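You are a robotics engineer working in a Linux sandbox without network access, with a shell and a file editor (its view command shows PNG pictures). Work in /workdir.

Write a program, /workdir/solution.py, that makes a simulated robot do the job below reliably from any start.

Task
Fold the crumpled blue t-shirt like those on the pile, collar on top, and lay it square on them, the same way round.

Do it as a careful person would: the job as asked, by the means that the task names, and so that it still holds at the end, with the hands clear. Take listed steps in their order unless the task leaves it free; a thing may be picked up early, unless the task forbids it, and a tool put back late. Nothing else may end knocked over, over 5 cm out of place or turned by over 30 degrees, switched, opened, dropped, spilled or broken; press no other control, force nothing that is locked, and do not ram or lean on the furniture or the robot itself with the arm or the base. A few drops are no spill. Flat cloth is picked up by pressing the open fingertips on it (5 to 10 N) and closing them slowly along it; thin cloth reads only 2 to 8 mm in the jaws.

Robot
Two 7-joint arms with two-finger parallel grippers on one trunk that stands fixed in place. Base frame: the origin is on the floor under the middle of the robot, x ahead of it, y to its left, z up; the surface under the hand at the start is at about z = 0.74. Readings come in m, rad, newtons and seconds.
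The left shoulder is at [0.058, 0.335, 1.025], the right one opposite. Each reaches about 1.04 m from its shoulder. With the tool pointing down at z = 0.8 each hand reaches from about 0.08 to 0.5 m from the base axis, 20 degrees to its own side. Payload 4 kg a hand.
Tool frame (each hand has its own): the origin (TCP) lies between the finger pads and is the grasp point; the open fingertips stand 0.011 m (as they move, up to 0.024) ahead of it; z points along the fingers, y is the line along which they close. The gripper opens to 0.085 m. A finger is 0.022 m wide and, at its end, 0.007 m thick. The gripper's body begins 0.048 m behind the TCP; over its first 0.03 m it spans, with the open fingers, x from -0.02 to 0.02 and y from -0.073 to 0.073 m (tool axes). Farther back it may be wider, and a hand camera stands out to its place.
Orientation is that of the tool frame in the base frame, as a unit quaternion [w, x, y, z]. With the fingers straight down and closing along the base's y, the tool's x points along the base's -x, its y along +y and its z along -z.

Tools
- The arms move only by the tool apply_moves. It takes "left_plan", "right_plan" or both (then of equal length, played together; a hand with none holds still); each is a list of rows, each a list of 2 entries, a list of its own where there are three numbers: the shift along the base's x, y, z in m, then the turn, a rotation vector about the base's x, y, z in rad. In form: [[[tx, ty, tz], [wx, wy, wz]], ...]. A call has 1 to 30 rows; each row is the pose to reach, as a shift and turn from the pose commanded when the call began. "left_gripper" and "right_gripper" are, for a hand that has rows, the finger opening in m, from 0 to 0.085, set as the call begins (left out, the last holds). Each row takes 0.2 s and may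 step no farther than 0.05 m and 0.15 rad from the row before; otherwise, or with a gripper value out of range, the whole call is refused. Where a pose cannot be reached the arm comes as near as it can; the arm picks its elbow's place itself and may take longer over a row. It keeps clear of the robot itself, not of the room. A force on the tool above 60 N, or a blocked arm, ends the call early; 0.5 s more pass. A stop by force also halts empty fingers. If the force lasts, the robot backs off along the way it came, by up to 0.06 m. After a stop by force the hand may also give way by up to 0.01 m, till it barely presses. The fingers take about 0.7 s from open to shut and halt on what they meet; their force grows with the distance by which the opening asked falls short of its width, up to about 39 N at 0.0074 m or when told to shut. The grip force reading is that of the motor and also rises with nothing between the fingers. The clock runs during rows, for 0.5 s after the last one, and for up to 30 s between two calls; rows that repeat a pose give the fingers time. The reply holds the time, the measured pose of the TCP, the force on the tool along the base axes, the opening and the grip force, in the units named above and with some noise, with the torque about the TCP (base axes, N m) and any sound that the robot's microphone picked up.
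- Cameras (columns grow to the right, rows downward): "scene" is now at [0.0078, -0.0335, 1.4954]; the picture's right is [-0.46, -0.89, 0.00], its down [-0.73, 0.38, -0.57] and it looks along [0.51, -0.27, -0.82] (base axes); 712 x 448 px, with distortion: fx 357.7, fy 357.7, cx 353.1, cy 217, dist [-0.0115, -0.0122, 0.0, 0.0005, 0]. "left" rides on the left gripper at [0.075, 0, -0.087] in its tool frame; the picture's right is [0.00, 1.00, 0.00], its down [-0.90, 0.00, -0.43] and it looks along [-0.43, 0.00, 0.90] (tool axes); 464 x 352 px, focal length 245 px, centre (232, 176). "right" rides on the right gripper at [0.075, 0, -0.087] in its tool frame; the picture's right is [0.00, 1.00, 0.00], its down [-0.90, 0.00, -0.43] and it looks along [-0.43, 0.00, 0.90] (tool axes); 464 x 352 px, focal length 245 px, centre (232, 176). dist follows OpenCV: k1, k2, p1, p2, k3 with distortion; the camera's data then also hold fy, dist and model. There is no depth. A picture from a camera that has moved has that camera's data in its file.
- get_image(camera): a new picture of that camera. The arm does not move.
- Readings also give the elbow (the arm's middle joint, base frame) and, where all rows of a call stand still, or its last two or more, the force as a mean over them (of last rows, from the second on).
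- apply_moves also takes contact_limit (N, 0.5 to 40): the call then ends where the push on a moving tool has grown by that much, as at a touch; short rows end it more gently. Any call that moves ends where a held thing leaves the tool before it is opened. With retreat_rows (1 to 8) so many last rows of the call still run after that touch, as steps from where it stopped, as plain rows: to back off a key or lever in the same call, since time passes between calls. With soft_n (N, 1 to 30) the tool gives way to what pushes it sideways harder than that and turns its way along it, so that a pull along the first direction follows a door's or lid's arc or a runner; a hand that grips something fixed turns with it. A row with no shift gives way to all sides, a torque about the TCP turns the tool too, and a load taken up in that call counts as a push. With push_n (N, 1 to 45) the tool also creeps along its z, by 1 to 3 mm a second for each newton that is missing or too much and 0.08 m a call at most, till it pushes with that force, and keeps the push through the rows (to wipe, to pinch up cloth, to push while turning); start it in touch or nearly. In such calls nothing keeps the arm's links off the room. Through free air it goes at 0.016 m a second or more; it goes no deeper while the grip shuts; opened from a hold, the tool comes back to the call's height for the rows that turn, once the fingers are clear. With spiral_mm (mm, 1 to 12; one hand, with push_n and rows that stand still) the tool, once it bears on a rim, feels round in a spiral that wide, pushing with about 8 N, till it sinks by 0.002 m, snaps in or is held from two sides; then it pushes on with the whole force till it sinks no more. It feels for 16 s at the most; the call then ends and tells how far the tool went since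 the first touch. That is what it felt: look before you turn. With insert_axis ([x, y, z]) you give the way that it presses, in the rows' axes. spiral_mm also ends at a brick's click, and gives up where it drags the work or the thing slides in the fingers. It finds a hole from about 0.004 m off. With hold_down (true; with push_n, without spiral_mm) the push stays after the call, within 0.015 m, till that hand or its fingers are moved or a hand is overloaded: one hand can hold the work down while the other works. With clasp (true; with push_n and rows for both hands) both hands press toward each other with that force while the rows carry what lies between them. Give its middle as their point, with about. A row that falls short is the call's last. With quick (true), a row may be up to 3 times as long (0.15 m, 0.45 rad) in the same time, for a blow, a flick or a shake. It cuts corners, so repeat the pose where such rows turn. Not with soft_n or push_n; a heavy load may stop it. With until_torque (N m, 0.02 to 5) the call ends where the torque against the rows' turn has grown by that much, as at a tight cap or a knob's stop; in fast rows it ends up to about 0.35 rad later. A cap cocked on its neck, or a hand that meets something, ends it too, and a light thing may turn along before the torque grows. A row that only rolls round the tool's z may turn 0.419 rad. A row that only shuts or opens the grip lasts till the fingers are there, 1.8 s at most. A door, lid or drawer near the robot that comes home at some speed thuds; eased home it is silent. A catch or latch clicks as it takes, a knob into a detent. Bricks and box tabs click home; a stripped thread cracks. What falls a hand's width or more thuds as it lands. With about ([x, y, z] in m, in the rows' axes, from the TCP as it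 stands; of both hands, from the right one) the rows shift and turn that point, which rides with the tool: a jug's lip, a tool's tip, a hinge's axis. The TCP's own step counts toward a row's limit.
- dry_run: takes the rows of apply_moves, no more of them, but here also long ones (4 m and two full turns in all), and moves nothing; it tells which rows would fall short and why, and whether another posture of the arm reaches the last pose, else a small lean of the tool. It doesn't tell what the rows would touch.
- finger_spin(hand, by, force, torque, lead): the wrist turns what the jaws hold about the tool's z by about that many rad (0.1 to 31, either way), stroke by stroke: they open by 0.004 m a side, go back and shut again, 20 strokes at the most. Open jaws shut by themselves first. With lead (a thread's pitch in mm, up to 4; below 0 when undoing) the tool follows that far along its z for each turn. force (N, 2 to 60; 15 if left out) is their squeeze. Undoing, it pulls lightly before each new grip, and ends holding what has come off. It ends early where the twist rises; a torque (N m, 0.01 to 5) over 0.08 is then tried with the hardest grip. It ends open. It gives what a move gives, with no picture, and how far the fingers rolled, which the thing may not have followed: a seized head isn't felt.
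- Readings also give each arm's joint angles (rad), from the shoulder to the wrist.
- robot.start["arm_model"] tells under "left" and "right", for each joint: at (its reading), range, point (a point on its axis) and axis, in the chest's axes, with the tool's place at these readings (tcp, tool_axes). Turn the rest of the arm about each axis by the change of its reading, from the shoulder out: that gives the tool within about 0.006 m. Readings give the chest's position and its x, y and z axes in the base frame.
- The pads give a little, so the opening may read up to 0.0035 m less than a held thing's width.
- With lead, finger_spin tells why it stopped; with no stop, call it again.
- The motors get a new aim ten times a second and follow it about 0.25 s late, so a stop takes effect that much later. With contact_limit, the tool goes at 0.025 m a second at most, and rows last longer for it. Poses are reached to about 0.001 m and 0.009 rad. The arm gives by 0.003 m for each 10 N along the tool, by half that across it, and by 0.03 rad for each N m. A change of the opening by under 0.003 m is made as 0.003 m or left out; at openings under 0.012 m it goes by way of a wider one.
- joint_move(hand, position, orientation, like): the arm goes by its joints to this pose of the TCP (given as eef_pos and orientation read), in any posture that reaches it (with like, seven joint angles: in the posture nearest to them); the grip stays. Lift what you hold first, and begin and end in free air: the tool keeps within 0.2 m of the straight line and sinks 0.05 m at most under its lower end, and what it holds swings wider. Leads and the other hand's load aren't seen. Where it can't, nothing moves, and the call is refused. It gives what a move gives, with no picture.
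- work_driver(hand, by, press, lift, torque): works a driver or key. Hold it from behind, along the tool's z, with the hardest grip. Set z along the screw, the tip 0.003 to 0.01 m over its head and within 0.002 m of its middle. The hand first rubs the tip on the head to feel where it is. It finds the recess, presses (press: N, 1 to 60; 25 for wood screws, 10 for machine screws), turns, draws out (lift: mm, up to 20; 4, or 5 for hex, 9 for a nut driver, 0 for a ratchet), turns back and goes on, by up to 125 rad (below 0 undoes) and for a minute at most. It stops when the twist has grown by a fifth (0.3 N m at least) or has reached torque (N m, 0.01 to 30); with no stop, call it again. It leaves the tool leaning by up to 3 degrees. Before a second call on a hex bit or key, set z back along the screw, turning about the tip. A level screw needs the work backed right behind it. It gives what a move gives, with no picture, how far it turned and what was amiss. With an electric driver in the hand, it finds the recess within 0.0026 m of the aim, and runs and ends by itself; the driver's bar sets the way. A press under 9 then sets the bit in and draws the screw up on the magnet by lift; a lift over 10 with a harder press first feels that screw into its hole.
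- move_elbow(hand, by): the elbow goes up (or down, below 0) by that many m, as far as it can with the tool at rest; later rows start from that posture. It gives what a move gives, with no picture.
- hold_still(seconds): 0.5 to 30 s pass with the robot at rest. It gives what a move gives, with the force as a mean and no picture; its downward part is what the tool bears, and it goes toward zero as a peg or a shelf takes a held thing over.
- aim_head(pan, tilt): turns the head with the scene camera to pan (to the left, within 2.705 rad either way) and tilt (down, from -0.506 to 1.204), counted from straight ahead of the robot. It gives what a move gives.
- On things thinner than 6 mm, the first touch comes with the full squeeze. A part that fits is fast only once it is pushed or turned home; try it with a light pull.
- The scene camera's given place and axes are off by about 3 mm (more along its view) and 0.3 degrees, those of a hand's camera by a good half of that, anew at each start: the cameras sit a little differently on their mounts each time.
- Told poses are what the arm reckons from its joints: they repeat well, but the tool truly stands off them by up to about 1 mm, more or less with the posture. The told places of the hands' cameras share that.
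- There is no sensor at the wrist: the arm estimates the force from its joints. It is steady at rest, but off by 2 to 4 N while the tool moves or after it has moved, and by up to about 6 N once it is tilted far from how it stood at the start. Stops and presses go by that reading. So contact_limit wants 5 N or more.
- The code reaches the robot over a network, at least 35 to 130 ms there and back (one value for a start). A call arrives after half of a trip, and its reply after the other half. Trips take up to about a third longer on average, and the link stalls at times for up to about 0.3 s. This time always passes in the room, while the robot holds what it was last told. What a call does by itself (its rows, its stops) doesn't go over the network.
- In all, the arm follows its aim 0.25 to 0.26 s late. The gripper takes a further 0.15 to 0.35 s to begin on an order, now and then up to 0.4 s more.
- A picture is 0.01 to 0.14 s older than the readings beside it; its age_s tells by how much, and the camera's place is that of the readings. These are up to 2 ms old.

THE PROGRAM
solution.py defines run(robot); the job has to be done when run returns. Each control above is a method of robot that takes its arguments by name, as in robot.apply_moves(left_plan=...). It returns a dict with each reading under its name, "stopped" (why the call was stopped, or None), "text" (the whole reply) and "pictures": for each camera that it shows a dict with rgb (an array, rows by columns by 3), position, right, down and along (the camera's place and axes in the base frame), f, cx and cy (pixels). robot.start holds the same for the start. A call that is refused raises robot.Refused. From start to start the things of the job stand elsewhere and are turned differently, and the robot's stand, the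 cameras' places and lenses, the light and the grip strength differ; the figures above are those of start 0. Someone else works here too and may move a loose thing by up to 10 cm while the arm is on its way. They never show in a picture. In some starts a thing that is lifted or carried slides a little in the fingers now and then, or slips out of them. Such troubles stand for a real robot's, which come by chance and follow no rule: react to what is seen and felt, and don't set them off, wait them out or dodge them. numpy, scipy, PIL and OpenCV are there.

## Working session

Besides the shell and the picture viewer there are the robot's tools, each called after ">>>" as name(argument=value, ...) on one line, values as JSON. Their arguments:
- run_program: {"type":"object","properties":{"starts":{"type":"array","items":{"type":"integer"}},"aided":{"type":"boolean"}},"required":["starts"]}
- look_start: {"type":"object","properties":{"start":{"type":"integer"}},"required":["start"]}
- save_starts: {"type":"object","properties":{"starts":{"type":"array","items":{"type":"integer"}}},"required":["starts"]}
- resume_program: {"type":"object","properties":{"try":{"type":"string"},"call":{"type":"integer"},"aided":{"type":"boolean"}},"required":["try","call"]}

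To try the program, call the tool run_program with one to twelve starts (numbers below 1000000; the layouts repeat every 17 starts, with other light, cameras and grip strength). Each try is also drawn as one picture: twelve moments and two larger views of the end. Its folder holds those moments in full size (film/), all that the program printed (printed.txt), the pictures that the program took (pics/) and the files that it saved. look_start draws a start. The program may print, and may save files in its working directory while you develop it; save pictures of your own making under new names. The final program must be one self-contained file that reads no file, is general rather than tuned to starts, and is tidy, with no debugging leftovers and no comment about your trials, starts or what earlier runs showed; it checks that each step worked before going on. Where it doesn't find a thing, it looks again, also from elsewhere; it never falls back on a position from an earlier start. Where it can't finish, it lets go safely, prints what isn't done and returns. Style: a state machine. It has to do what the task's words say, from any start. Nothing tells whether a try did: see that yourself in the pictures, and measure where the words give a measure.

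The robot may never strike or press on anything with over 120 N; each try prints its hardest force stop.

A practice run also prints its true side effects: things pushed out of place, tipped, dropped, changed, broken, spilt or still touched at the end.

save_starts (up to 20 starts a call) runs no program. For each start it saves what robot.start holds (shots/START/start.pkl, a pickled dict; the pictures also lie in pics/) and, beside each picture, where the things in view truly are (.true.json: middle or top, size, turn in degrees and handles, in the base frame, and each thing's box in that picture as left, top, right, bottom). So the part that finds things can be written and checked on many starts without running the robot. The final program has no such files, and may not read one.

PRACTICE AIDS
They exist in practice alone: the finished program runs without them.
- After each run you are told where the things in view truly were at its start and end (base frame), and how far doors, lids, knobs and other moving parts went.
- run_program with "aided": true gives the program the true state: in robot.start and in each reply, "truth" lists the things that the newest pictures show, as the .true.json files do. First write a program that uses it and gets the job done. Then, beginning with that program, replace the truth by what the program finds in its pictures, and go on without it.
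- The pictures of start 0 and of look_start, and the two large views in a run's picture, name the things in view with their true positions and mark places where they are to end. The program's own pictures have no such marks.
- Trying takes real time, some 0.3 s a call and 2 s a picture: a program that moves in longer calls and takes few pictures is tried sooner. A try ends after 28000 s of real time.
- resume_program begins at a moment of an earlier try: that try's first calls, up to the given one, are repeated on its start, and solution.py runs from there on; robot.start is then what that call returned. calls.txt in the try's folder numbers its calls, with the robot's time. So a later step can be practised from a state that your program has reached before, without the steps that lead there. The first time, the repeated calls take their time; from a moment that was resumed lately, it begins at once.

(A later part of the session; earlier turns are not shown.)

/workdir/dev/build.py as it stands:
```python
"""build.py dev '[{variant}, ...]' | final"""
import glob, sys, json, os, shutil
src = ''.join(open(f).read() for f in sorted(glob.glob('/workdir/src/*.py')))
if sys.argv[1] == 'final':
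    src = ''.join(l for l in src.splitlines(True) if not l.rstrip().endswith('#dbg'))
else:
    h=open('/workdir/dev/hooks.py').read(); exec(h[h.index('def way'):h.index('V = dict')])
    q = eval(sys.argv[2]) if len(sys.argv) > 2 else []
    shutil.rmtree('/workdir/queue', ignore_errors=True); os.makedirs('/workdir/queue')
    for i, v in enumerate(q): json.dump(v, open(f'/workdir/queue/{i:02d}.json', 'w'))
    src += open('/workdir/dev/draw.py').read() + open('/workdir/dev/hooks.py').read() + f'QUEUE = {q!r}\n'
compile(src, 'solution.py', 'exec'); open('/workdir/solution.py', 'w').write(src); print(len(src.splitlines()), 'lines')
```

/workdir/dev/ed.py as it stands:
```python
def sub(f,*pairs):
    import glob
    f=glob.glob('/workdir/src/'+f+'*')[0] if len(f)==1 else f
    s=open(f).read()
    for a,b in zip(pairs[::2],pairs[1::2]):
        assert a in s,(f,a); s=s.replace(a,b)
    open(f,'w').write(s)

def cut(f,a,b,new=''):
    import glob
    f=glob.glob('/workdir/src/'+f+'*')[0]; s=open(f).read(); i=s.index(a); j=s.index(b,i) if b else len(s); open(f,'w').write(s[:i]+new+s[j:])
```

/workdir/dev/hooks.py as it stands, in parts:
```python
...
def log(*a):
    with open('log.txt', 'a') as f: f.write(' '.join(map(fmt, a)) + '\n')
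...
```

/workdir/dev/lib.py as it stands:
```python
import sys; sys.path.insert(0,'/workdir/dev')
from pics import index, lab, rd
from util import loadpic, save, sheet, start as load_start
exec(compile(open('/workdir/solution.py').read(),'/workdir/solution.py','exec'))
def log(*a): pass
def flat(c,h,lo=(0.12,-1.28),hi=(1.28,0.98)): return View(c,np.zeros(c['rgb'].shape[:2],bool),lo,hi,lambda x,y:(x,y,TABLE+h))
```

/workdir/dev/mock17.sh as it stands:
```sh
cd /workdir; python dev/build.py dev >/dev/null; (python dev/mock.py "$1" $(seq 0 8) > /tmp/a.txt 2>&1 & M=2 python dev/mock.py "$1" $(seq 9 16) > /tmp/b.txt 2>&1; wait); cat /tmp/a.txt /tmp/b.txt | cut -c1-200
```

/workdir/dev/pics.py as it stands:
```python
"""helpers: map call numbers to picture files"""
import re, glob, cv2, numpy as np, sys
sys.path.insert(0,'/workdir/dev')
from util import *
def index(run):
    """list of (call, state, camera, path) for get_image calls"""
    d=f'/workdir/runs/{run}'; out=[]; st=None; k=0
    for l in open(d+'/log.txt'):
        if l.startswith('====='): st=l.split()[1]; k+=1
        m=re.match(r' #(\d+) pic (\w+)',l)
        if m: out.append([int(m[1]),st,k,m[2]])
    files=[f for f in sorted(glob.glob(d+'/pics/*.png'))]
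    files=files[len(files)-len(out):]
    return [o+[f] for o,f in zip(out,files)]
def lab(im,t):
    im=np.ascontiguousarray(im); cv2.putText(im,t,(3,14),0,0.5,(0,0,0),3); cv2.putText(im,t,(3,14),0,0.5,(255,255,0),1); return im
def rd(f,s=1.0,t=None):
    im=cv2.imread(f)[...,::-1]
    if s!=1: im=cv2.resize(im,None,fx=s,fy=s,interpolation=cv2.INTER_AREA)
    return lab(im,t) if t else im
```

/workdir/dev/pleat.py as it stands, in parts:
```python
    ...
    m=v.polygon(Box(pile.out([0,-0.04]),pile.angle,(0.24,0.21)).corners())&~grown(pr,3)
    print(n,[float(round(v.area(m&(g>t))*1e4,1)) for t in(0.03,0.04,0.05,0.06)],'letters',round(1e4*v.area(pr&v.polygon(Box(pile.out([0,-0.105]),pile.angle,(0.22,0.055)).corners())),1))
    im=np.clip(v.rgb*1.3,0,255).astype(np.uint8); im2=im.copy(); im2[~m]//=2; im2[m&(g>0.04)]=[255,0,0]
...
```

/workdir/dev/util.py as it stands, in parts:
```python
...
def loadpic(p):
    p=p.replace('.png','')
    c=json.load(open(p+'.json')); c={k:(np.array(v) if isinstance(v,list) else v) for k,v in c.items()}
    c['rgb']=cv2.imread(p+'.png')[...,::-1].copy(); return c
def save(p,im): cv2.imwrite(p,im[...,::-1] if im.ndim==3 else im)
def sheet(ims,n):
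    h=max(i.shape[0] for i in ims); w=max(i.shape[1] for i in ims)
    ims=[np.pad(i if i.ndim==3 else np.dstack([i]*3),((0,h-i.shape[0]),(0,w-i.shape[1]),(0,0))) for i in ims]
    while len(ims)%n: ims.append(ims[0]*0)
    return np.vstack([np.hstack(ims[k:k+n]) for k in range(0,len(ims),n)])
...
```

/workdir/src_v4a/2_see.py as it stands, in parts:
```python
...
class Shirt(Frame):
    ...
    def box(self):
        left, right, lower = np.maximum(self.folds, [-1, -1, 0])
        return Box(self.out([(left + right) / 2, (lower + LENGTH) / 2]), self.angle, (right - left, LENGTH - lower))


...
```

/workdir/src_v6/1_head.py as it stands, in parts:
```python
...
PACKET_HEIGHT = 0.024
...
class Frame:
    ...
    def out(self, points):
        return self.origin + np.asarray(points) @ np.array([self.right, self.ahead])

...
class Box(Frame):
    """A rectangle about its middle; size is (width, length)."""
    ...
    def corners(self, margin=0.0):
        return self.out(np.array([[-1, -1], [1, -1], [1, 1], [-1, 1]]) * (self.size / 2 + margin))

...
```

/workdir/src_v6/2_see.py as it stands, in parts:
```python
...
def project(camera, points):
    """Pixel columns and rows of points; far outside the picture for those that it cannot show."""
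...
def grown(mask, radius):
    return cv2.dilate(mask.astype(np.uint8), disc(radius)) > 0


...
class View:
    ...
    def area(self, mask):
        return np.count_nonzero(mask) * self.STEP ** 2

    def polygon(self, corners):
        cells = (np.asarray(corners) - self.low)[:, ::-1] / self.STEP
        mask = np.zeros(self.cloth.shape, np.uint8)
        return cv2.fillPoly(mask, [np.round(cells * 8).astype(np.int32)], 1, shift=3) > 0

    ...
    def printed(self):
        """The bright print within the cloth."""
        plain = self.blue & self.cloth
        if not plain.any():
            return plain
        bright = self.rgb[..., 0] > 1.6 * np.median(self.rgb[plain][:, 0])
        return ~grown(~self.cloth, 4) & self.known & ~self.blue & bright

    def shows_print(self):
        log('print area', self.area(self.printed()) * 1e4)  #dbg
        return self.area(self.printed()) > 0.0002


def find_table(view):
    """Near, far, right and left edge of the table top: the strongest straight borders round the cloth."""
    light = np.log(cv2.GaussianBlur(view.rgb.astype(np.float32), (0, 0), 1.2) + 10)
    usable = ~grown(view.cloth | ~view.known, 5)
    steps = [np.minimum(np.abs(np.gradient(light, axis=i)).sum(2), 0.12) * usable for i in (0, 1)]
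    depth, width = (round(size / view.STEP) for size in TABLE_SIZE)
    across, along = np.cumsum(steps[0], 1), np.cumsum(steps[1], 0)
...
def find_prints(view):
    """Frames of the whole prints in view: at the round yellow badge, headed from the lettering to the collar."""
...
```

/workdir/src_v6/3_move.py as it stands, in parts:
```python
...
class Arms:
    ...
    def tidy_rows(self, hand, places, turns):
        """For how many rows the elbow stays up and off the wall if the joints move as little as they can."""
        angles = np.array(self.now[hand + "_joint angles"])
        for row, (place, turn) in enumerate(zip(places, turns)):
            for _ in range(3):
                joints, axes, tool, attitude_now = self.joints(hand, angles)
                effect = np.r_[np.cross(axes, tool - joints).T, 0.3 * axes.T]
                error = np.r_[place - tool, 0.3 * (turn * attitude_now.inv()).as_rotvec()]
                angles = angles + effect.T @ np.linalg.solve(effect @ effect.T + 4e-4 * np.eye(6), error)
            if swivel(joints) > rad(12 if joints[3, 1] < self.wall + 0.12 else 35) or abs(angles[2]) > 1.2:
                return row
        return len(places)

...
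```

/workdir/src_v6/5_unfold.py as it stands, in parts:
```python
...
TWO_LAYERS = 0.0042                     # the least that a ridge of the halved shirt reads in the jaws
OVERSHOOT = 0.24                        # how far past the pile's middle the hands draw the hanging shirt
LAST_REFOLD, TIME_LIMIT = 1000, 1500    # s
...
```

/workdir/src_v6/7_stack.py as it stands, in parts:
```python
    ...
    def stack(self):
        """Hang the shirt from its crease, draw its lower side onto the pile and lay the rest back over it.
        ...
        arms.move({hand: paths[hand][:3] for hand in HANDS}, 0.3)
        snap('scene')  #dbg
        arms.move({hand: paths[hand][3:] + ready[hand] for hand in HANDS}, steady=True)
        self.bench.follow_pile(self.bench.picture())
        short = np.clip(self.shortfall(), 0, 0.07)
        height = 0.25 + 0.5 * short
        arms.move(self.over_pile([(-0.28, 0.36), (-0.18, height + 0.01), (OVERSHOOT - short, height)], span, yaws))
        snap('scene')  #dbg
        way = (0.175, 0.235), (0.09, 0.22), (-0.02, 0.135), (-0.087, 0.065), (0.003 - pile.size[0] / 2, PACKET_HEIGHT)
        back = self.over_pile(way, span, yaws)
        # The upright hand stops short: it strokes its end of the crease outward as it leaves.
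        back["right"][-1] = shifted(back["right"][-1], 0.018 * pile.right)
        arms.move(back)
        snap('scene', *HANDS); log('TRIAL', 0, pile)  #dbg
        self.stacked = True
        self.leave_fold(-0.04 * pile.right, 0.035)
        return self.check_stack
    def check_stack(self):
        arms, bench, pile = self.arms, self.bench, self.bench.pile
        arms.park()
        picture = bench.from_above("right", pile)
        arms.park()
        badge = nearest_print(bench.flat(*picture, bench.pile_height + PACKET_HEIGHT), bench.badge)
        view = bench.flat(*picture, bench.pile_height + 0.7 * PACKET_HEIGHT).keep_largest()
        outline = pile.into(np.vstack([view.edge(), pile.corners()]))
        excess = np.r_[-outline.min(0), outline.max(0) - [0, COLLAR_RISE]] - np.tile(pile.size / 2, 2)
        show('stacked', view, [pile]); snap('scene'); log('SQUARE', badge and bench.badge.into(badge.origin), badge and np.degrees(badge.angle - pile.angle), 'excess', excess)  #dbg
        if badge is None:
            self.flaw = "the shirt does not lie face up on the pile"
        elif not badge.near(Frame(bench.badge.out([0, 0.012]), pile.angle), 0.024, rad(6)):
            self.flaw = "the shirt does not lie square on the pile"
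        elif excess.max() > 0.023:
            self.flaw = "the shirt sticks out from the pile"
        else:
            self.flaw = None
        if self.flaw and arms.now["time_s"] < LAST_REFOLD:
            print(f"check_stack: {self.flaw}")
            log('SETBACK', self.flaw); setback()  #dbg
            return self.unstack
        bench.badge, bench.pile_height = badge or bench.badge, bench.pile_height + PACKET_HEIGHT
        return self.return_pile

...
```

```bash
cd /workdir && grep SURVEY runs/016_start53/log.txt | cut -c1-120; sed -n 27,60p runs/016_start53/log.txt | grep -v " pic " | cut -c1-230; sed -n 20,48p runs/017_start70/calls.txt | tr '\n' ';'; sed -n 20,66p dev/mock.py | cut -c1-260
```

```text
SURVEY [0.2, 0.9, -0.4875, 0.7125] badge <[ 0.407 -0.225] -10.1 []> pile <[ 0.437 -0.231] -10.5 [0.275 0.344]> 0.0336 [0
===== raise_shirt call 20.0 wall 190.522
 #21 apply_moves r9 real 153 t=43.2 | [0.558 0.329 0.62 ] F[0.6, -1.2, -1.3] w0.0851 e0.34 | [0.54  0.207 0.349] F[2.0, -0.2, -1.5] w0.0088 e-0.23 
 #22 apply_moves r17,l17 real 146 t=47.8 | [0.502 0.398 0.157] F[0.3, -0.7, 1.3] w0.0851 e0.52 | [0.54  0.235 0.689] F[1.1, -0.4, -0.1] w0.0085 e-0.26 
 #23 apply_moves r1,l1 real 21 t=48.5 | [0.499 0.395 0.15 ] F[-0.7, -0.7, 0.5] w0.0851 e0.53 | [0.541 0.235 0.7  ] F[2.2, -0.9, 0.3] w0.0085 e-0.26 
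===== take_lowest call 23.0 wall 510.9577
 #25 apply_moves r4 real 40 t=50.0 | [0.499 0.395 0.15 ] F[-0.5, -1.3, 1.0] w0.0851 e0.53 | [0.54  0.236 0.55 ] F[1.1, -1.1, 1.5] w0.0085 e-0.23 
LOWEST [0.5519, 0.2937, 0.225] holder [0.5399, 0.2359, 0.5502]
 #29 apply_moves l6 real 54 t=52.3 | [0.555 0.276 0.243] F[0.0, -1.3, -0.9] w0.0851 e0.41 | [0.54  0.236 0.55 ] F[1.7, -0.5, -0.5] w0.0085 e-0.23 
 #30 apply_moves l1 real 172 t=57.9 | [0.555 0.276 0.243] F[0.0, -1.4, -0.5] w0.0065 e0.41 | [0.54  0.236 0.55 ] F[1.5, -0.6, -0.7] w0.0085 e-0.23 
LENGTH 0.3098 1.0
 #33 apply_moves r10,l10 real 114 t=60.6 | [0.54  0.344 0.4  ] F[0.2, -0.6, -0.7] w0.0059 e0.40 | [0.54  0.127 0.35 ] F[2.0, 0.2, -0.3] w0.0079 e-0.28 
 #34 apply_moves r1 real 62 t=62.4 | [0.541 0.343 0.399] F[-0.2, 0.0, -0.7] w0.0065 e0.40 | [0.539 0.127 0.35 ] F[1.9, -0.3, 0.8] w0.0851 e-0.28 
   swivel right 14.0687
 #35 move_elbow  real 26 t=63.8 | [0.541 0.343 0.399] F[-0.4, -0.1, -0.7] w0.0065 e0.40 | [0.539 0.127 0.35 ] F[1.8, 0.1, -0.1] w0.0851 e-0.26 
   swivel right 6.9244 [0.396, 0.496, -0.195, 1.246, -0.497, 0.974, -0.356]
 #36 apply_moves l16,r16 real 106 t=68.7 | [0.54  0.235 0.913] F[0.3, 0.2, -0.3] w0.0059 e0.45 | [0.496 0.08  0.156] F[1.8, 0.6, 1.3] w0.0851 e-0.35 stopped in row 16 (right hand): the arm was blocked; the commanded pose is now th
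SETBACK stopped in row 16 (right hand): the arm was blocked; the commanded pose is now the measured one
===== recover call 37.0 wall 1111.5217
 #38 apply_moves r1 real 21 t=70.2 | [0.54  0.235 0.913] F[0.3, 0.2, -0.3] w0.0059 e0.45 | [0.496 0.08  0.156] F[1.8, 0.7, 1.4] w0.0605 e-0.35 
 #39 joint_move  real 94 t=76.2 | [0.54  0.235 0.913] F[0.7, 0.6, 0.1] w0.0059 e0.45 | [ 0.558 -0.329  0.62 ] F[0.0, -0.6, 0.8] w0.0605 e-0.34 
===== raise_shirt call 39.0 wall 1226.9795
 #40 apply_moves l9 real 43 t=78.6 | [0.54  0.266 0.55 ] F[0.9, 0.7, 0.7] w0.0059 e0.46 | [ 0.558 -0.329  0.62 ] F[-0.1, -0.6, 0.8] w0.0605 e-0.34 
 #41 apply_moves l21,r21 real 83 t=83.5 | [0.54  0.236 0.7  ] F[0.2, -0.1, -1.9] w0.0059 e0.48 | [0.5   0.076 0.15 ] F[1.7, 0.5, 2.4] w0.0851 e-0.32 
===== take_lowest call 41.0 wall 1353.2679
 #43 apply_moves l4 real 25 t=85.1 | [0.54  0.235 0.858] F[-1.1, 0.3, -1.0] w0.0059 e0.49 | [0.5   0.076 0.15 ] F[1.5, 0.4, 2.4] w0.0851 e-0.32 
20 39.0 s apply_moves;21 41.4 s apply_moves;22 45.9 s apply_moves;23 46.9 s apply_moves;24 47.0 s get_image;25 48.3 s apply_moves;26 48.4 s get_image;27 49.2 s apply_moves;28 49.3 s get_image;29 49.5 s get_image;30 49.6 s get_image;31 51.6 s apply_moves;32 57.2 s apply_moves;33 59.9 s apply_moves;34 61.5 s apply_moves;35 62.9 s move_elbow;36 67.9 s apply_moves;37 74.0 s joint_move;38 76.5 s apply_moves;39 81.4 s apply_moves;40 81.5 s get_image;41 83.7 s move_elbow;42 85.5 s apply_moves;43 85.6 s get_image;44 86.7 s apply_moves;45 86.8 s get_image;46 86.9 s get_image;47 87.0 s get_image;48 89.5 s apply_moves;    def balls(s,h):
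        p,R,P,_=s.A[h].fk(s.q[h]); T=lambda *v:p+R@v; g=s.w[h]/2
        L=[(P[1],P[3],.047),(P[3],P[5],.045),(P[5],T(0,0,-.09),.042),(T(.075,-.03,-.105),T(.075,.03,-.105),.022)]+[(T(0,k*(g+.012),-.06),T(0,k*g,.01),.018) for k in(1,-1)]
        return np.vstack([np.c_[np.linspace(a,b,12),np.full(12,r)] for a,b,r in L])
    def check(s):
        if G['state'] in V.get('film',()): s.film.append((G['n']+1,[s.balls(h) for h in HANDS]))
        a,b=B=[s.balls(h) for h in HANDS]; d=np.linalg.norm(a[:,None,:3]-b[None,:,:3],axis=2)-a[:,None,3]-b[None,:,3]
        s.note('ARMS<5cm',0.05-d.min(),[int(k)//12 for k in np.unravel_index(d.argmin(),d.shape)])
        for h,x in zip(HANDS,B):
            s.note('WALL<5cm',(s.yl-1.22+0.05+x[:,3]-x[:,1]).max(),x[(x[:,1]-x[:,3]).argmin()].round(2)); s.note('BACK',(x[:,0]+x[:,3]-s.x0-0.69).max(),h)
            lo,hi=np.array([-1,-3,1.10]),np.array([s.x0+.35,s.yl-1.15,1.16]); s.note('SILL<5cm',(0.05+x[:,3]-np.linalg.norm(x[:,:3]-x[:,:3].clip(lo,hi),axis=1)).max(),h)
            m=x[12:48]; s.note('LOW',(0.79+m[:,3]-m[:,2]).max(),h); s.note('HEAD',(0.13+x[:,3]-np.linalg.norm(x[:,:3]-[0,0,1.48],axis=1)).max(),h)
    def joint_move(s,hand,like,**k):
        for q in np.linspace(s.q[hand],like,8): s.q[hand]=q; s.check()
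        s.t+=3.6; return s.rep()
    def move_elbow(s,hand,by):
        A=s.A[hand]; q=s.q[hand]; p,R,P,ax=A.fk(q); s.hist.append(G['state'][:6]+hand[0])
        for _ in range(80):
            _,_,P,ax=A.fk(q); n=np.linalg.svd(np.r_[np.cross(ax,p-P).T,ax.T])[2][-1]
            c=max((A.ik(q+k*0.05*n,p,R)[0] for k in(1,-1)),key=lambda c:A.fk(c)[2][3,2])
            if A.fk(c)[2][3,2]<=P[3,2]: break
            q=c
        s.q[hand]=q; s.t+=1.5; return s.rep()
    def aim_head(s,pan,tilt): s.head=(pan,tilt); return s.rep()
    def hold_still(s,seconds): s.t+=seconds; return s.rep()
    def apply_moves(s,**k):
        H=[h for h in HANDS if h+'_plan' in k]; base={h:s.A[h].fk(s.q[h])[:2] for h in H}; n=len(k[H[0]+'_plan']); assert n<=30; m=3 if k.get('quick') else 1
        for h in H:
            if h+'_gripper' in k: s.t+=2.5*(n==1); s.w[h]=max(k[h+'_gripper'],0.005)
            P=np.array([[[0]*3]*2]+k[h+'_plan']); R=Rotation.from_rotvec(P[:,1])
            if not(np.linalg.norm(np.diff(P[:,0],axis=0),axis=1).max()<0.05*m and (R[1:]*R[:-1].inv()).magnitude().max()<0.15*m): raise s.Refused('step')
        for i in range(n):
            for h in H:
                t,w=k[h+'_plan'][i]; p=base[h][0]+t; q,e=s.A[h].ik(s.q[h],p,Rotation.from_rotvec(w).as_matrix()@base[h][1])
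                s.note('ERR',e-0.003,(h,p.round(2),q.round(2))); s.note('FAST',abs(q-s.q[h]).max()-0.9,(h,p.round(2),q.round(2))); s.q[h]=q
                if V.get('trace')==(G['state'],h): P=s.A[h].fk(q)[2]; print(G['n']+1,p.round(2),q.round(2),'elbow',P[3].round(2),'wrist',P[5].round(2),round(np.degrees(swivel(P))))
            if G['state'] in('fetch_pile','return_pile'):
                p=s.A['right'].fk(s.q['right'])[0]; u=s.pile.into(p[:2])[0]
                if p[2]<0.775 and abs(u)<0.16: s.pile.origin[1]+=np.sign(u)*(0.16-abs(u))
            s.check(); [s.note('WOUND',abs(s.q[h][::2]).max()-2.9,(h,s.q[h].round(2))) for h in H]
        s.t+=n*0.2+0.6
        f=V.get('fail')
        if f and G['state']==f[0] and not s.done:
            s.pulls+=1
            if s.pulls==f[1]:
                s.done.add(1)
                for h in f[2:]: s.w[h]=0
```

View /workdir/runs/017_start70/film.png

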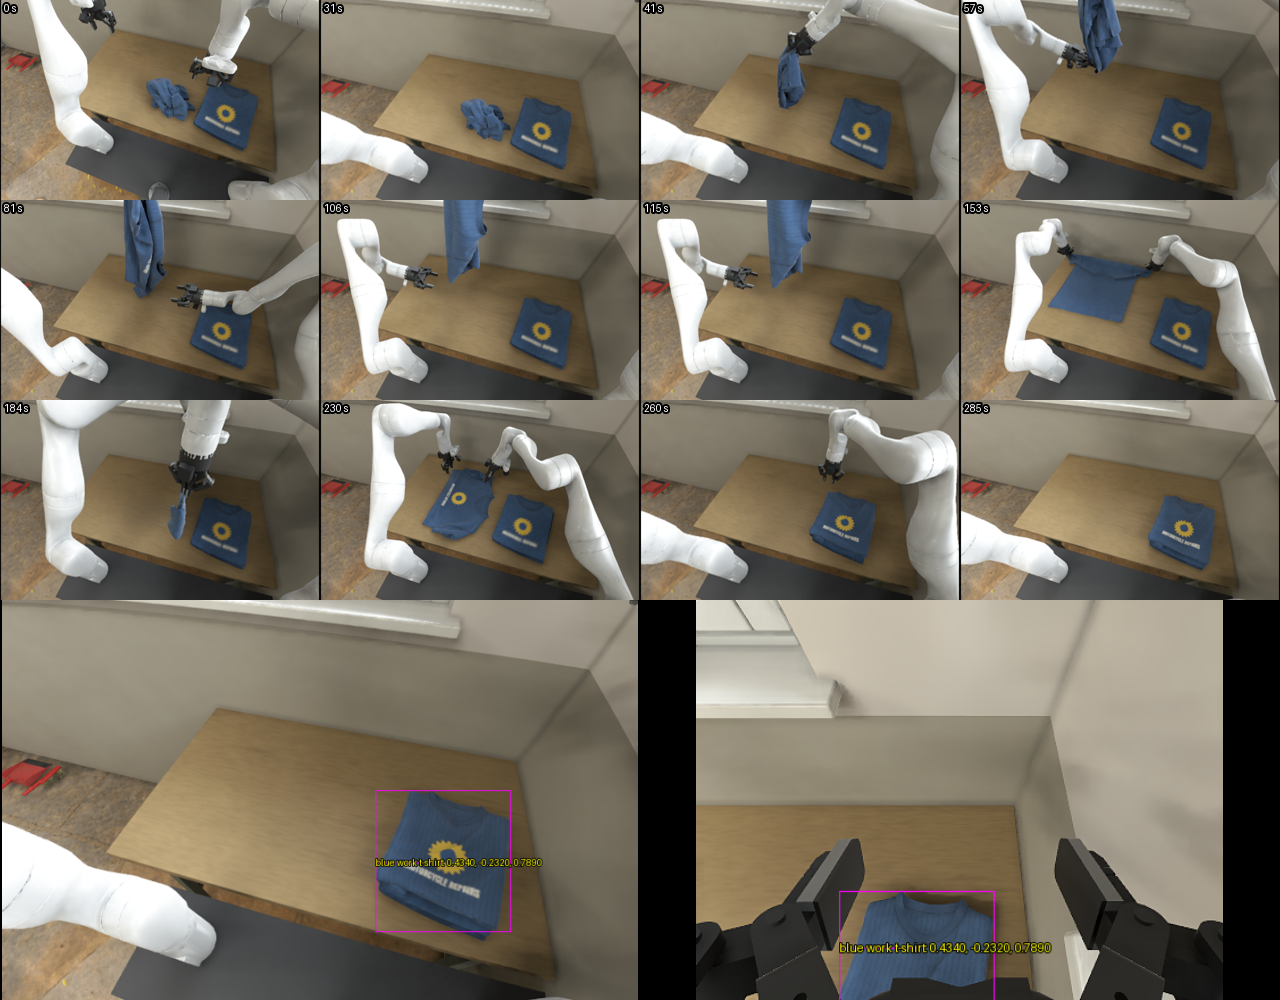

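```bash
cd /workdir && python - <<'EOF'
import sys,glob; sys.path.insert(0,'/workdir/dev'); exec(open('/workdir/dev/lib.py').read())
F=['runs/017_start70/pics/000_scene.png','runs/017_start70/pics/000_right.png']+sorted(glob.glob('runs/017_start70/pics/*_right.png'))[1:3]+sorted(glob.glob('runs/017_start70/pics/*_left.png'))[1:3]
ims=[]
for f in F:
    c=loadpic(f); im=c['rgb'].copy()
    for k in('position','right','down','along'): c[k]=np.array(c[k])
    for z in(1.10,1.16):
        P=project(c,[[x,0.7125-1.15,z] for x in np.arange(-0.2,0.551,0.01)])
        for p in P:
            if abs(p).max()<2000: cv2.circle(im,tuple(int(q) for q in p),1,(255,0,0),-1)
    ims.append(lab(im,f[-14:]))
save('/tmp/s.png',sheet(ims,3))
EOF
```

```text
(no output)
```

View /tmp/s.png

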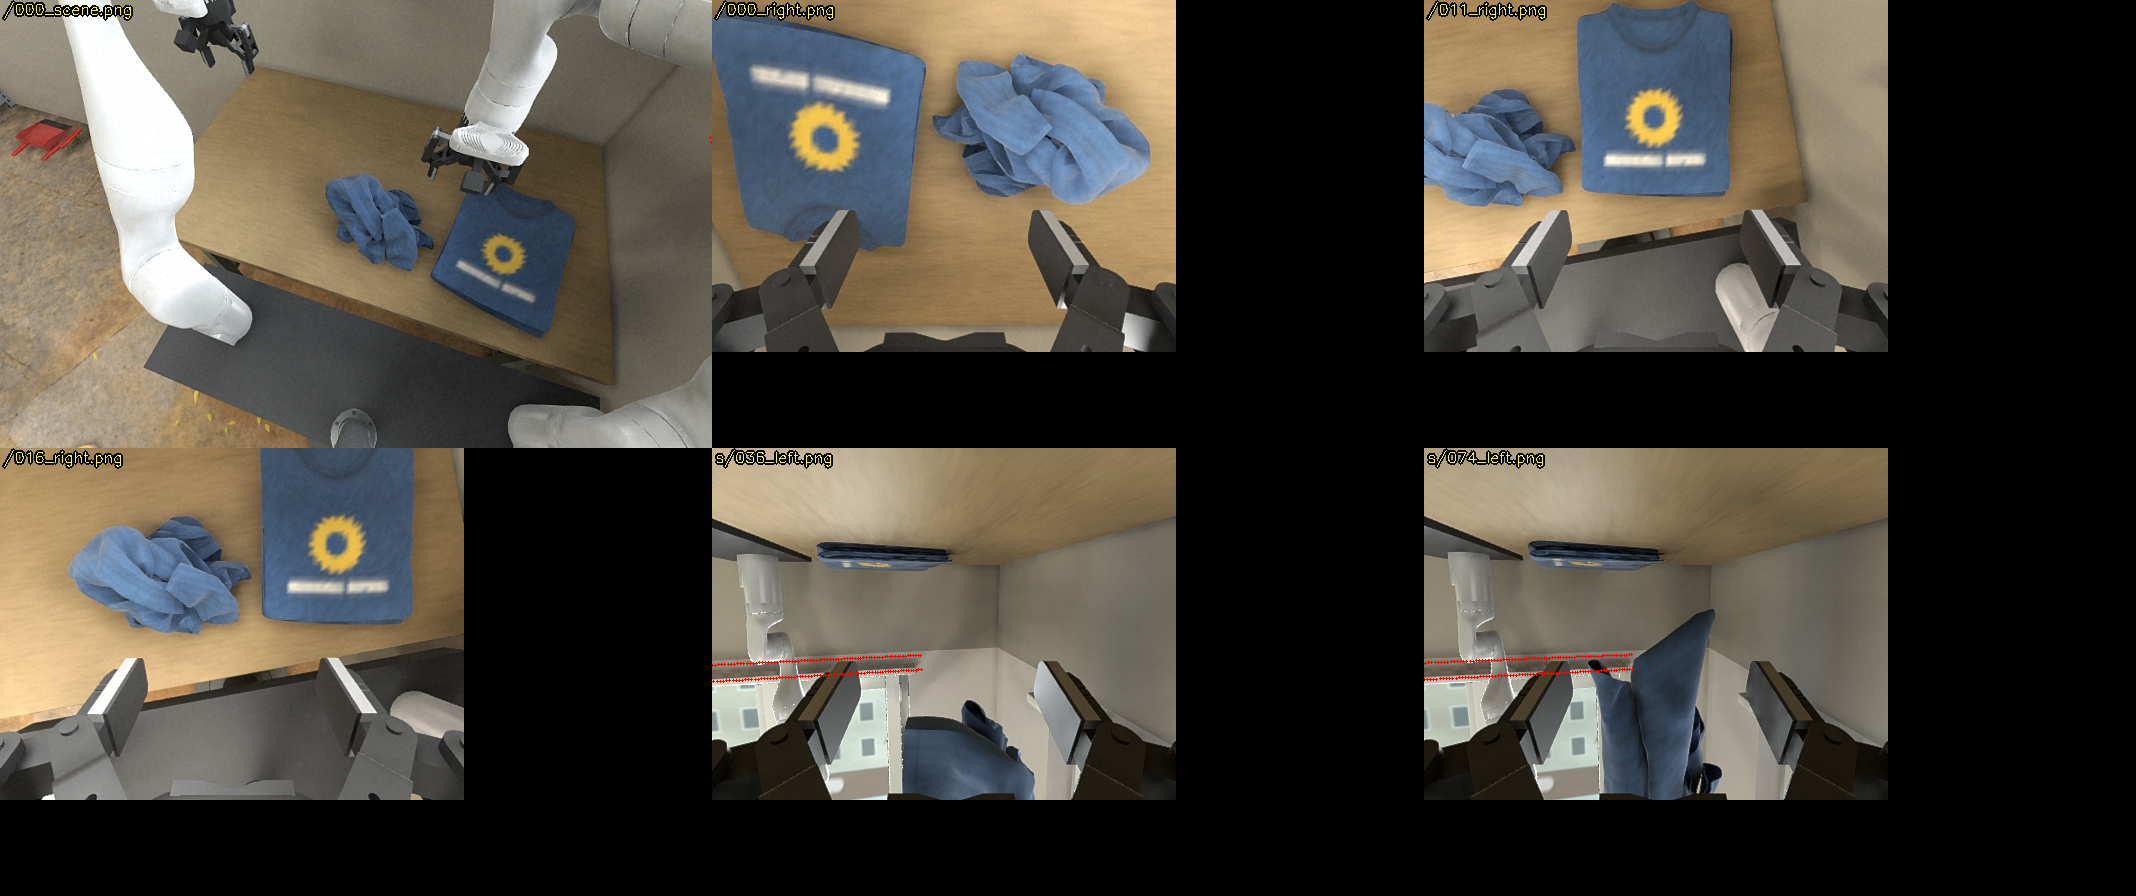

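```bash
cd /workdir && python - <<'EOF'
import re,glob
R=[]
for d in sorted(glob.glob('runs/01[0-6]_start*')):
    try: T=open(d+'/log.txt').read()
    except: continue
    m=re.search(r'SURVEY \[\S+ \S+ (\S+),',T)
    if not m: continue
    wall=float(m[1]); st=None; best={}
    for l in T.splitlines():
        if l.startswith('====='): st=l.split()[1]
        e=re.findall(r' e(-?\d\.\d+)',l)
        if len(e)==2 and 'apply_moves' in l and re.search(r'r\d',l.split('real')[0]):
            v=(round(float(e[1])-wall,3),l.split()[0],'BLOCKED' if 'blocked' in l else '')
            if st not in best or v<best[st] or v[2]: best[st]=v
    R+=[(v,d[-11:],int(d.split('start')[1])%17,s) for s,v in best.items() if v[0]<0.2 or v[2]]
for r in sorted(R)[:40]: print(r)
EOF
python dev/build.py dev; python dev/mock.py "dict(setbacks=3,trace=('take_lowest','right'))" 2 | cut -c1-200 | sed -n 12,45p
```

```text
((0.117, '#191', ''), '016_start53', 2, 'fetch_pile')
((0.117, '#250', ''), '016_start57', 6, 'take_lowest')
((0.122, '#32', ''), '014_start17', 0, 'take_lowest')
((0.125, '#34', ''), '/010_start2', 2, 'take_lowest')
((0.125, '#81', ''), '/010_start2', 2, 'lay_by_hem')
((0.128, '#33', ''), '014_start18', 1, 'take_lowest')
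((0.128, '#49', ''), '010_start15', 15, 'take_lowest')
((0.13, '#128', ''), '015_start49', 15, 'fetch_pile')
((0.13, '#32', ''), '014_start29', 12, 'take_lowest')
((0.135, '#34', ''), '015_start35', 1, 'take_lowest')
((0.135, '#61', ''), '/010_start2', 2, 'lay_by_sleeves')
((0.138, '#155', ''), '016_start53', 2, 'lay_by_sleeves')
((0.138, '#36', 'BLOCKED'), '016_start53', 2, 'take_lowest')
((0.138, '#38', ''), '016_start53', 2, 'recover')
((0.14, '#178', ''), '015_start49', 15, 'take_lowest')
((0.142, '#33', ''), '016_start63', 12, 'take_lowest')
((0.142, '#34', ''), '015_start40', 6, 'take_lowest')
((0.142, '#76', ''), '015_start34', 0, 'take_lowest')
((0.142, '#96', ''), '015_start40', 6, 'fetch_pile')
((0.147, '#162', ''), '016_start57', 6, 'fetch_pile')
((0.147, '#242', ''), '016_start53', 2, 'check_stack')
((0.15, '#33', ''), '014_start23', 6, 'take_lowest')
((0.155, '#31', ''), '/010_start1', 1, 'take_lowest')
((0.155, '#46', ''), '/010_start2', 2, 'spread')
((0.155, '#55', ''), '/013_start2', 2, 'lay_by_sleeves')
((0.155, '#7', ''), '/010_start2', 2, 'survey')
((0.155, '#93', ''), '/013_start2', 2, 'lay_by_hem')
((0.157, '#121', ''), '016_start53', 2, 'raise_shirt')
((0.157, '#141', ''), '016_start53', 2, 'spread')
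((0.157, '#228', ''), '016_start53', 2, 'stack')
((0.157, '#7', ''), '016_start53', 2, 'survey')
((0.158, '#33', ''), '014_start32', 15, 'take_lowest')
((0.162, '#147', ''), '016_start63', 12, 'fetch_pile')
((0.163, '#34', ''), '016_start66', 15, 'take_lowest')
((0.167, '#125', ''), '016_start57', 6, 'lay_by_sleeves')
((0.167, '#32', ''), '014_start20', 3, 'take_lowest')
((0.167, '#33', ''), '016_start54', 3, 'take_lowest')
((0.172, '#33', ''), '015_start37', 3, 'take_lowest')
((0.172, '#59', ''), '015_start40', 6, 'lay_by_sleeves')
((0.172, '#91', ''), '014_start17', 0, 'fetch_pile')
1423 lines
30 [0.53 0.16 1.15] [ 0.44  0.55 -0.47  1.04  0.01  1.02 -0.4 ] elbow [ 0.26 -0.24  1.39] wrist [ 0.46 -0.01  1.4 ] 17
30 [0.54 0.14 1.13] [ 0.36  0.53 -0.49  1.12 -0.08  0.97 -0.43] elbow [ 0.26 -0.26  1.39] wrist [ 0.48 -0.03  1.38] 18
30 [0.54 0.13 1.12] [ 0.28  0.53 -0.51  1.19 -0.18  0.93 -0.46] elbow [ 0.26 -0.28  1.39] wrist [ 0.49 -0.06  1.36] 18
30 [0.54 0.12 1.11] [ 0.23  0.54 -0.53  1.23 -0.24  0.93 -0.48] elbow [ 0.27 -0.29  1.39] wrist [ 0.5  -0.08  1.35] 18
30 [0.54 0.11 1.11] [ 0.2   0.54 -0.53  1.24 -0.27  0.93 -0.49] elbow [ 0.27 -0.29  1.39] wrist [ 0.5  -0.09  1.34] 18
31 [0.54 0.11 1.11] [ 0.2   0.54 -0.53  1.24 -0.27  0.93 -0.49] elbow [ 0.27 -0.29  1.39] wrist [ 0.5  -0.09  1.34] 18
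33 [0.54 0.09 1.1 ] [ 0.5   0.46  0.07  1.32 -0.69  1.03 -0.18] elbow [ 0.23 -0.25  1.4 ] wrist [ 0.5  -0.11  1.34] 1
33 [0.54 0.03 1.09] [ 0.4   0.41  0.06  1.41 -0.73  1.05 -0.06] elbow [ 0.22 -0.27  1.41] wrist [ 0.5  -0.16  1.33] 1
33 [0.54 0.   1.08] [ 0.33  0.39  0.06  1.48 -0.75  1.06  0.03] elbow [ 0.22 -0.28  1.41] wrist [ 0.5  -0.2   1.32] 1
33 [0.54 0.   1.08] [ 0.33  0.4   0.06  1.49 -0.76  1.05  0.04] elbow [ 0.22 -0.28  1.41] wrist [ 0.5  -0.2   1.31] 1
33 [0.54 0.   1.07] [ 0.33  0.4   0.06  1.5  -0.76  1.03  0.05] elbow [ 0.22 -0.28  1.41] wrist [ 0.5  -0.2   1.31] 1
33 [0.54 0.   1.07] [ 0.33  0.41  0.05  1.51 -0.77  1.02  0.07] elbow [ 0.22 -0.28  1.41] wrist [ 0.5 -0.2  1.3] 1
33 [0.54 0.   1.06] [ 0.33  0.41  0.05  1.52 -0.78  1.01  0.08] elbow [ 0.22 -0.28  1.41] wrist [ 0.5 -0.2  1.3] 1
33 [0.54 0.   1.05] [ 0.32  0.42  0.05  1.57 -0.83  0.97  0.06] elbow [ 0.23 -0.28  1.41] wrist [ 0.5  -0.2   1.28] 1
33 [0.53 0.01 1.03] [ 0.29  0.44  0.03  1.67 -0.98  0.91  0.01] elbow [ 0.23 -0.28  1.41] wrist [ 0.49 -0.21  1.24] 0
33 [0.52 0.02 1.01] [ 0.26  0.47  0.    1.76 -1.15  0.87 -0.02] elbow [ 0.25 -0.29  1.4 ] wrist [ 0.48 -0.22  1.21] 1
33 [0.52 0.02 0.99] [ 0.22  0.52 -0.03  1.84 -1.32  0.85 -0.03] elbow [ 0.26 -0.29  1.39] wrist [ 0.48 -0.22  1.17] 2
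33 [0.51 0.03 0.96] [ 0.19  0.58 -0.07  1.91 -1.5   0.86 -0.06] elbow [ 0.29 -0.29  1.38] wrist [ 0.47 -0.23  1.13] 3
33 [0.51 0.04 0.94] [ 0.16  0.67 -0.11  1.97 -1.66  0.91 -0.07] elbow [ 0.32 -0.29  1.36] wrist [ 0.46 -0.23  1.08] 5
33 [0.5  0.05 0.92] [ 0.13  0.77 -0.14  2.01 -1.78  0.97 -0.12] elbow [ 0.35 -0.3   1.33] wrist [ 0.45 -0.24  1.04] 7
33 [0.5  0.05 0.9 ] [ 0.11  0.84 -0.17  2.02 -1.85  1.02 -0.17] elbow [ 0.37 -0.3   1.31] wrist [ 0.45 -0.24  1.01] 8
33 [0.5  0.05 0.9 ] [ 0.11  0.88 -0.18  2.03 -1.87  1.04 -0.2 ] elbow [ 0.38 -0.3   1.29] wrist [ 0.44 -0.24  0.99] 9
37 [0.52 0.08 0.9 ] [ 0.19  0.84 -0.18  1.92 -1.85  0.89 -0.36] elbow [ 0.37 -0.28  1.31] wrist [ 0.47 -0.2   1.02] 9
37 [0.54 0.12 0.89] [ 0.27  0.83 -0.18  1.79 -1.76  0.76 -0.55] elbow [ 0.36 -0.25  1.31] wrist [ 0.49 -0.15  1.04] 8
37 [0.55 0.15 0.89] [ 0.34  0.85 -0.18  1.68 -1.7   0.68 -0.69] elbow [ 0.36 -0.23  1.3 ] wrist [ 0.5  -0.11  1.05] 8
37 [0.56 0.19 0.89] [ 0.4   0.89 -0.18  1.6  -1.69  0.64 -0.76] elbow [ 0.36 -0.21  1.29] wrist [ 0.51 -0.08  1.05] 9
37 [0.56 0.22 0.9 ] [ 0.45  0.9  -0.18  1.52 -1.64  0.6  -0.85] elbow [ 0.36 -0.19  1.29] wrist [ 0.52 -0.05  1.06] 9
37 [0.56 0.22 0.94] [ 0.46  0.84 -0.17  1.5  -1.55  0.61 -0.98] elbow [ 0.34 -0.2   1.31] wrist [ 0.52 -0.05  1.09] 8
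38 [0.56 0.22 0.94] [ 0.46  0.84 -0.17  1.5  -1.55  0.61 -0.98] elbow [ 0.34 -0.2   1.31] wrist [ 0.52 -0.05  1.09] 8
START 2 time 216 last return_pile take_lr fetch_r returnr
     survey HEAD 0.034 14 right
     fold_in_half ARMS<5cm 0.031 67 [0, 2]
     stack SILL<5cm 0.021 88 right
```

```bash
cd /workdir && python dev/build.py final >/dev/null; python - <<'EOF'
import sys,glob; sys.path.insert(0,'/workdir/dev'); exec(open('/workdir/dev/lib.py').read())
for d in sorted(glob.glob('runs/016_start*')):
    print(d[-7:], [l.split('> <')[1][:22] for l in open(d+'/log.txt') if l.startswith('PILE MOVED')], 'home',[l.split('badge <')[1][:22] for l in open(d+'/log.txt') if l.startswith('SURVEY')])
for d in sorted(glob.glob('runs/017_start*')):
    F=sorted(glob.glob(d+'/pics/*_scene.png')); out=[]
    for f in [F[3]]+F[-6:]:
        B=[b for b in find_prints(flat(loadpic(f),0.037)) if abs(b.angle)<0.5]
        out.append(B and np.r_[B[0].origin*1000,np.degrees(B[0].angle)])
    print(d[-7:],*[(o-out[0]).round().astype(int) if len(o) else None for o in out[1:]])
EOF
```

```text
start53 ['[ 0.41  -0.116] -10.2 ', '[ 0.416 -0.222] -5.9 ['] home ['[ 0.407 -0.225] -10.1 ']
start54 ['[ 0.69  -0.257] -1.9 ['] home ['[ 0.692 -0.446] -3.0 [']
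start56 ['[ 0.453 -0.363] 1.4 []', '[ 0.466 -0.839] -6.9 ['] home ['[ 0.453 -0.842] 1.4 []']
start57 ['[ 0.452 -0.199] -0.2 [', '[ 0.449 -0.294] -1.0 ['] home ['[ 0.453 -0.31 ] -1.1 [']
start58 ['[ 0.56  -0.642] -2.9 [', '[ 0.569 -0.326] -4.1 ['] home ['[ 0.565 -0.659] -1.4 [']
start59 ['[ 0.523 -0.349] -6.5 [', '[ 0.51 -0.69] -8.2 []>', '[ 0.51 -0.69] -8.0 []>', '[ 0.511 -0.69 ] -8.1 [', '[ 0.51 -0.69] -8.1 []>', '[ 0.51  -0.691] -8.0 [', '[ 0.51 -0.69] -8.1 []>', '[ 0.51 -0.69] -8.0 []>', '[ 0.51 -0.69] -8.1 []>', '[ 0.51 -0.69] -8.2 []>', '[ 0.51  -0.691] -8.2 [', '[ 0.51 -0.69] -8.2 []>', '[ 0.51 -0.69] -8.0 []>', '[ 0.51 -0.69] -8.2 []>', '[ 0.51 -0.69] -8.2 []>', '[ 0.51 -0.69] -8.0 []>', '[ 0.51 -0.69] -8.0 []>', '[ 0.51  -0.691] -8.0 [', '[ 0.51  -0.691] -8.2 [', '[ 0.51 -0.69] -8.1 []>', '[ 0.51  -0.691] -8.0 ['] home ['[ 0.519 -0.713] -6.5 [']
start60 ['[ 0.47  -0.343] 9.6 []', '[ 0.498 -0.773] 5.0 []'] home ['[ 0.476 -0.779] 8.2 []']
start63 ['[ 0.53  -0.296] -0.6 [', '[ 0.528 -0.383] -1.8 ['] home ['[ 0.532 -0.399] -1.6 [']
start64 ['[ 0.627 -0.304] -5.1 [', '[ 0.632 -0.59 ] -10.9 ', '[ 0.631 -0.59 ] -10.8 ', '[ 0.632 -0.591] -11.0 ', '[ 0.632 -0.591] -11.2 ', '[ 0.632 -0.591] -11.1 ', '[ 0.631 -0.592] -11.1 '] home ['[ 0.625 -0.603] -5.1 [']
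start65 ['[ 0.557 -0.553] -12.2 '] home ['[ 0.557 -0.559] -6.7 [']
start66 [] home ['[ 0.586 -0.382] -1.7 [']
start67 ['[ 0.439 -0.394] -10.1 ', '[ 0.442 -0.544] -14.4 '] home ['[ 0.436 -0.552] -9.9 [']
start68 None [ -9 134   2] [ -9 134   2] [ -9 134   2] [ -9 134   2] [ 31 -16   2]
start69 [ 0  0 -3] [ -2 137   0] [ -2 137   0] [ -2 137   0] [ -2 137   0] [ 17 -17  -2]
start70 [0 0 0] [  1 100   0] [  1 100   0] [  1 101   0] [  0 101   0] [ 17 -12   0]
start71 [-1  0  0] [  1 180   1] [  1 180   1] [  1 180   1] [  1 180   1] [ 25 -23  -7]
start72 None [ -5 307   2] [ -5 307   2] [ -5 307   2] [ -5 307   2] [ 33 -25  -3]
start74 [0 0 0] [ -5 108   2] [ -5 108   2] [ -5 108   2] [ -5 108   2] [ 12 -26   3]
start75 None [  0 338   1] [  0 338   1] [  0 338   0] [  0 338   0] [ 32 -34   2]
start76 None [  5 358   0] [  5 358   0] [  5 358   0] [  5 358   0] [  7 -38  -3]
start78 None [ -5 365   0] [ -5 365   0] [ -5 366   0] [ -5 366   0] [ 38 -33  -3]
start79 None [ -5 336   1] [ -5 336   1] [ -5 337  -4] [ -6 337   1] [ 34 -25  -7]
start80 None [-1 92  1] [-1 92  1] [-1 92  1] [-1 92  1] None
start83 [0 0 0] [ -2 128   1] [ -2 128   1] [ -2 128   1] [ -2 128   1] [ 39 -25  -4]
```

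```bash
cd /workdir && cat > /tmp/e5.py <<'EOF'
import sys; sys.path.insert(0,'/workdir/dev')
from ed import *
sub('2','''        return self.area(self.printed()) > 0.0002
''','''        return self.area(self.printed()) > 0.0002

    def pleated(self, box):
        """Whether sharp shading crosses the plain cloth in a box; along it, as the knit's ribs run, it counts half."""
        light = np.log(cv2.GaussianBlur(self.rgb.astype(np.float32).sum(2), (0, 0), 0.8) + 10)
        slope, red = np.stack(np.gradient(light), -1), self.rgb[..., 0]
        plain = self.polygon(box.corners()) & ~grown((red > 1.35 * cv2.medianBlur(red, 25)) | ~self.blue, 3)
        return self.area(plain & (np.hypot(slope @ box.ahead, 0.5 * slope @ box.right) > 0.045)) > 0.0004
''')
sub('3',"self.wall + 0.12","self.wall + 0.19")
sub('5',"OVERSHOOT = 0.24  ","OVERSHOOT = 0.228 ")
sub('7',"(0.003 - pile.size[0] / 2, PACKET_HEIGHT)","(0.006 - pile.size[0] / 2, PACKET_HEIGHT)",
"way = (0.175, 0.235), (0.09, 0.22)","way = (0.17, 0.235), (0.087, 0.22)",
'''        else:
            self.flaw = None
''','''        elif view.pleated(Box(pile.out([0, -0.038]), pile.angle, (0.23, 0.205))):
            self.flaw = "the shirt does not lie smooth"
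        else:
            self.flaw = None
''')
sub('dev/pleat.py',"    print(n,","    print(n,v.pleated(Box(pile.out([0, -0.038]), pile.angle, (0.23, 0.205))),")
EOF
python /tmp/e5.py; bash dev/mock17.sh "dict(setbacks=3)"; python dev/build.py final; python dev/unused.py; python dev/pleat.py | grep True
```

```text
START 0 time 206 last return_pile take_lr
START 1 time 204 last return_pile take_lr
START 2 time 215 last return_pile take_lr fetch_r returnr
     survey HEAD 0.034 14 right
     fold_in_half ARMS<5cm 0.025 67 [0, 2]
     stack SILL<5cm 0.021 89 right
START 3 time 218 last return_pile returnr
     stack ARMS<5cm 0.009 82 [3, 2]
START 4 time 208 last return_pile
START 5 time 217 last return_pile surveyr fold_il
     fetch_pile WALL<5cm 0.015 72 [ 0.46 -1.02  0.78  0.02]
START 6 time 208 last return_pile take_lr returnr
     stack SILL<5cm 0.016 84 right
START 7 time 209 last return_pile
START 8 time 211 last return_pile fold_il
START 9 time 214 last return_pile fold_il
START 10 time 212 last return_pile
START 11 time 211 last return_pile fold_il
START 12 time 205 last return_pile take_lr
START 13 time 215 last return_pile stackl returnr
START 14 time 209 last return_pile fold_il
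START 15 time 210 last return_pile take_lr returnr
     fetch_pile WALL<5cm 0.011 69 [ 0.66 -0.56  0.84  0.02]
     stack SILL<5cm 0.016 83 right
START 16 time 203 last return_pile
     lay_by_sleeves BACK 0.011 46 left
1315 lines
017_start78 True [24.4, 18.3, 14.2, 11.3] letters 35.6
017_start80 True [19.6, 8.6, 5.4, 3.6] letters 20.2
016_start57 True [119.1, 76.4, 57.6, 47.1] letters 35.7
```

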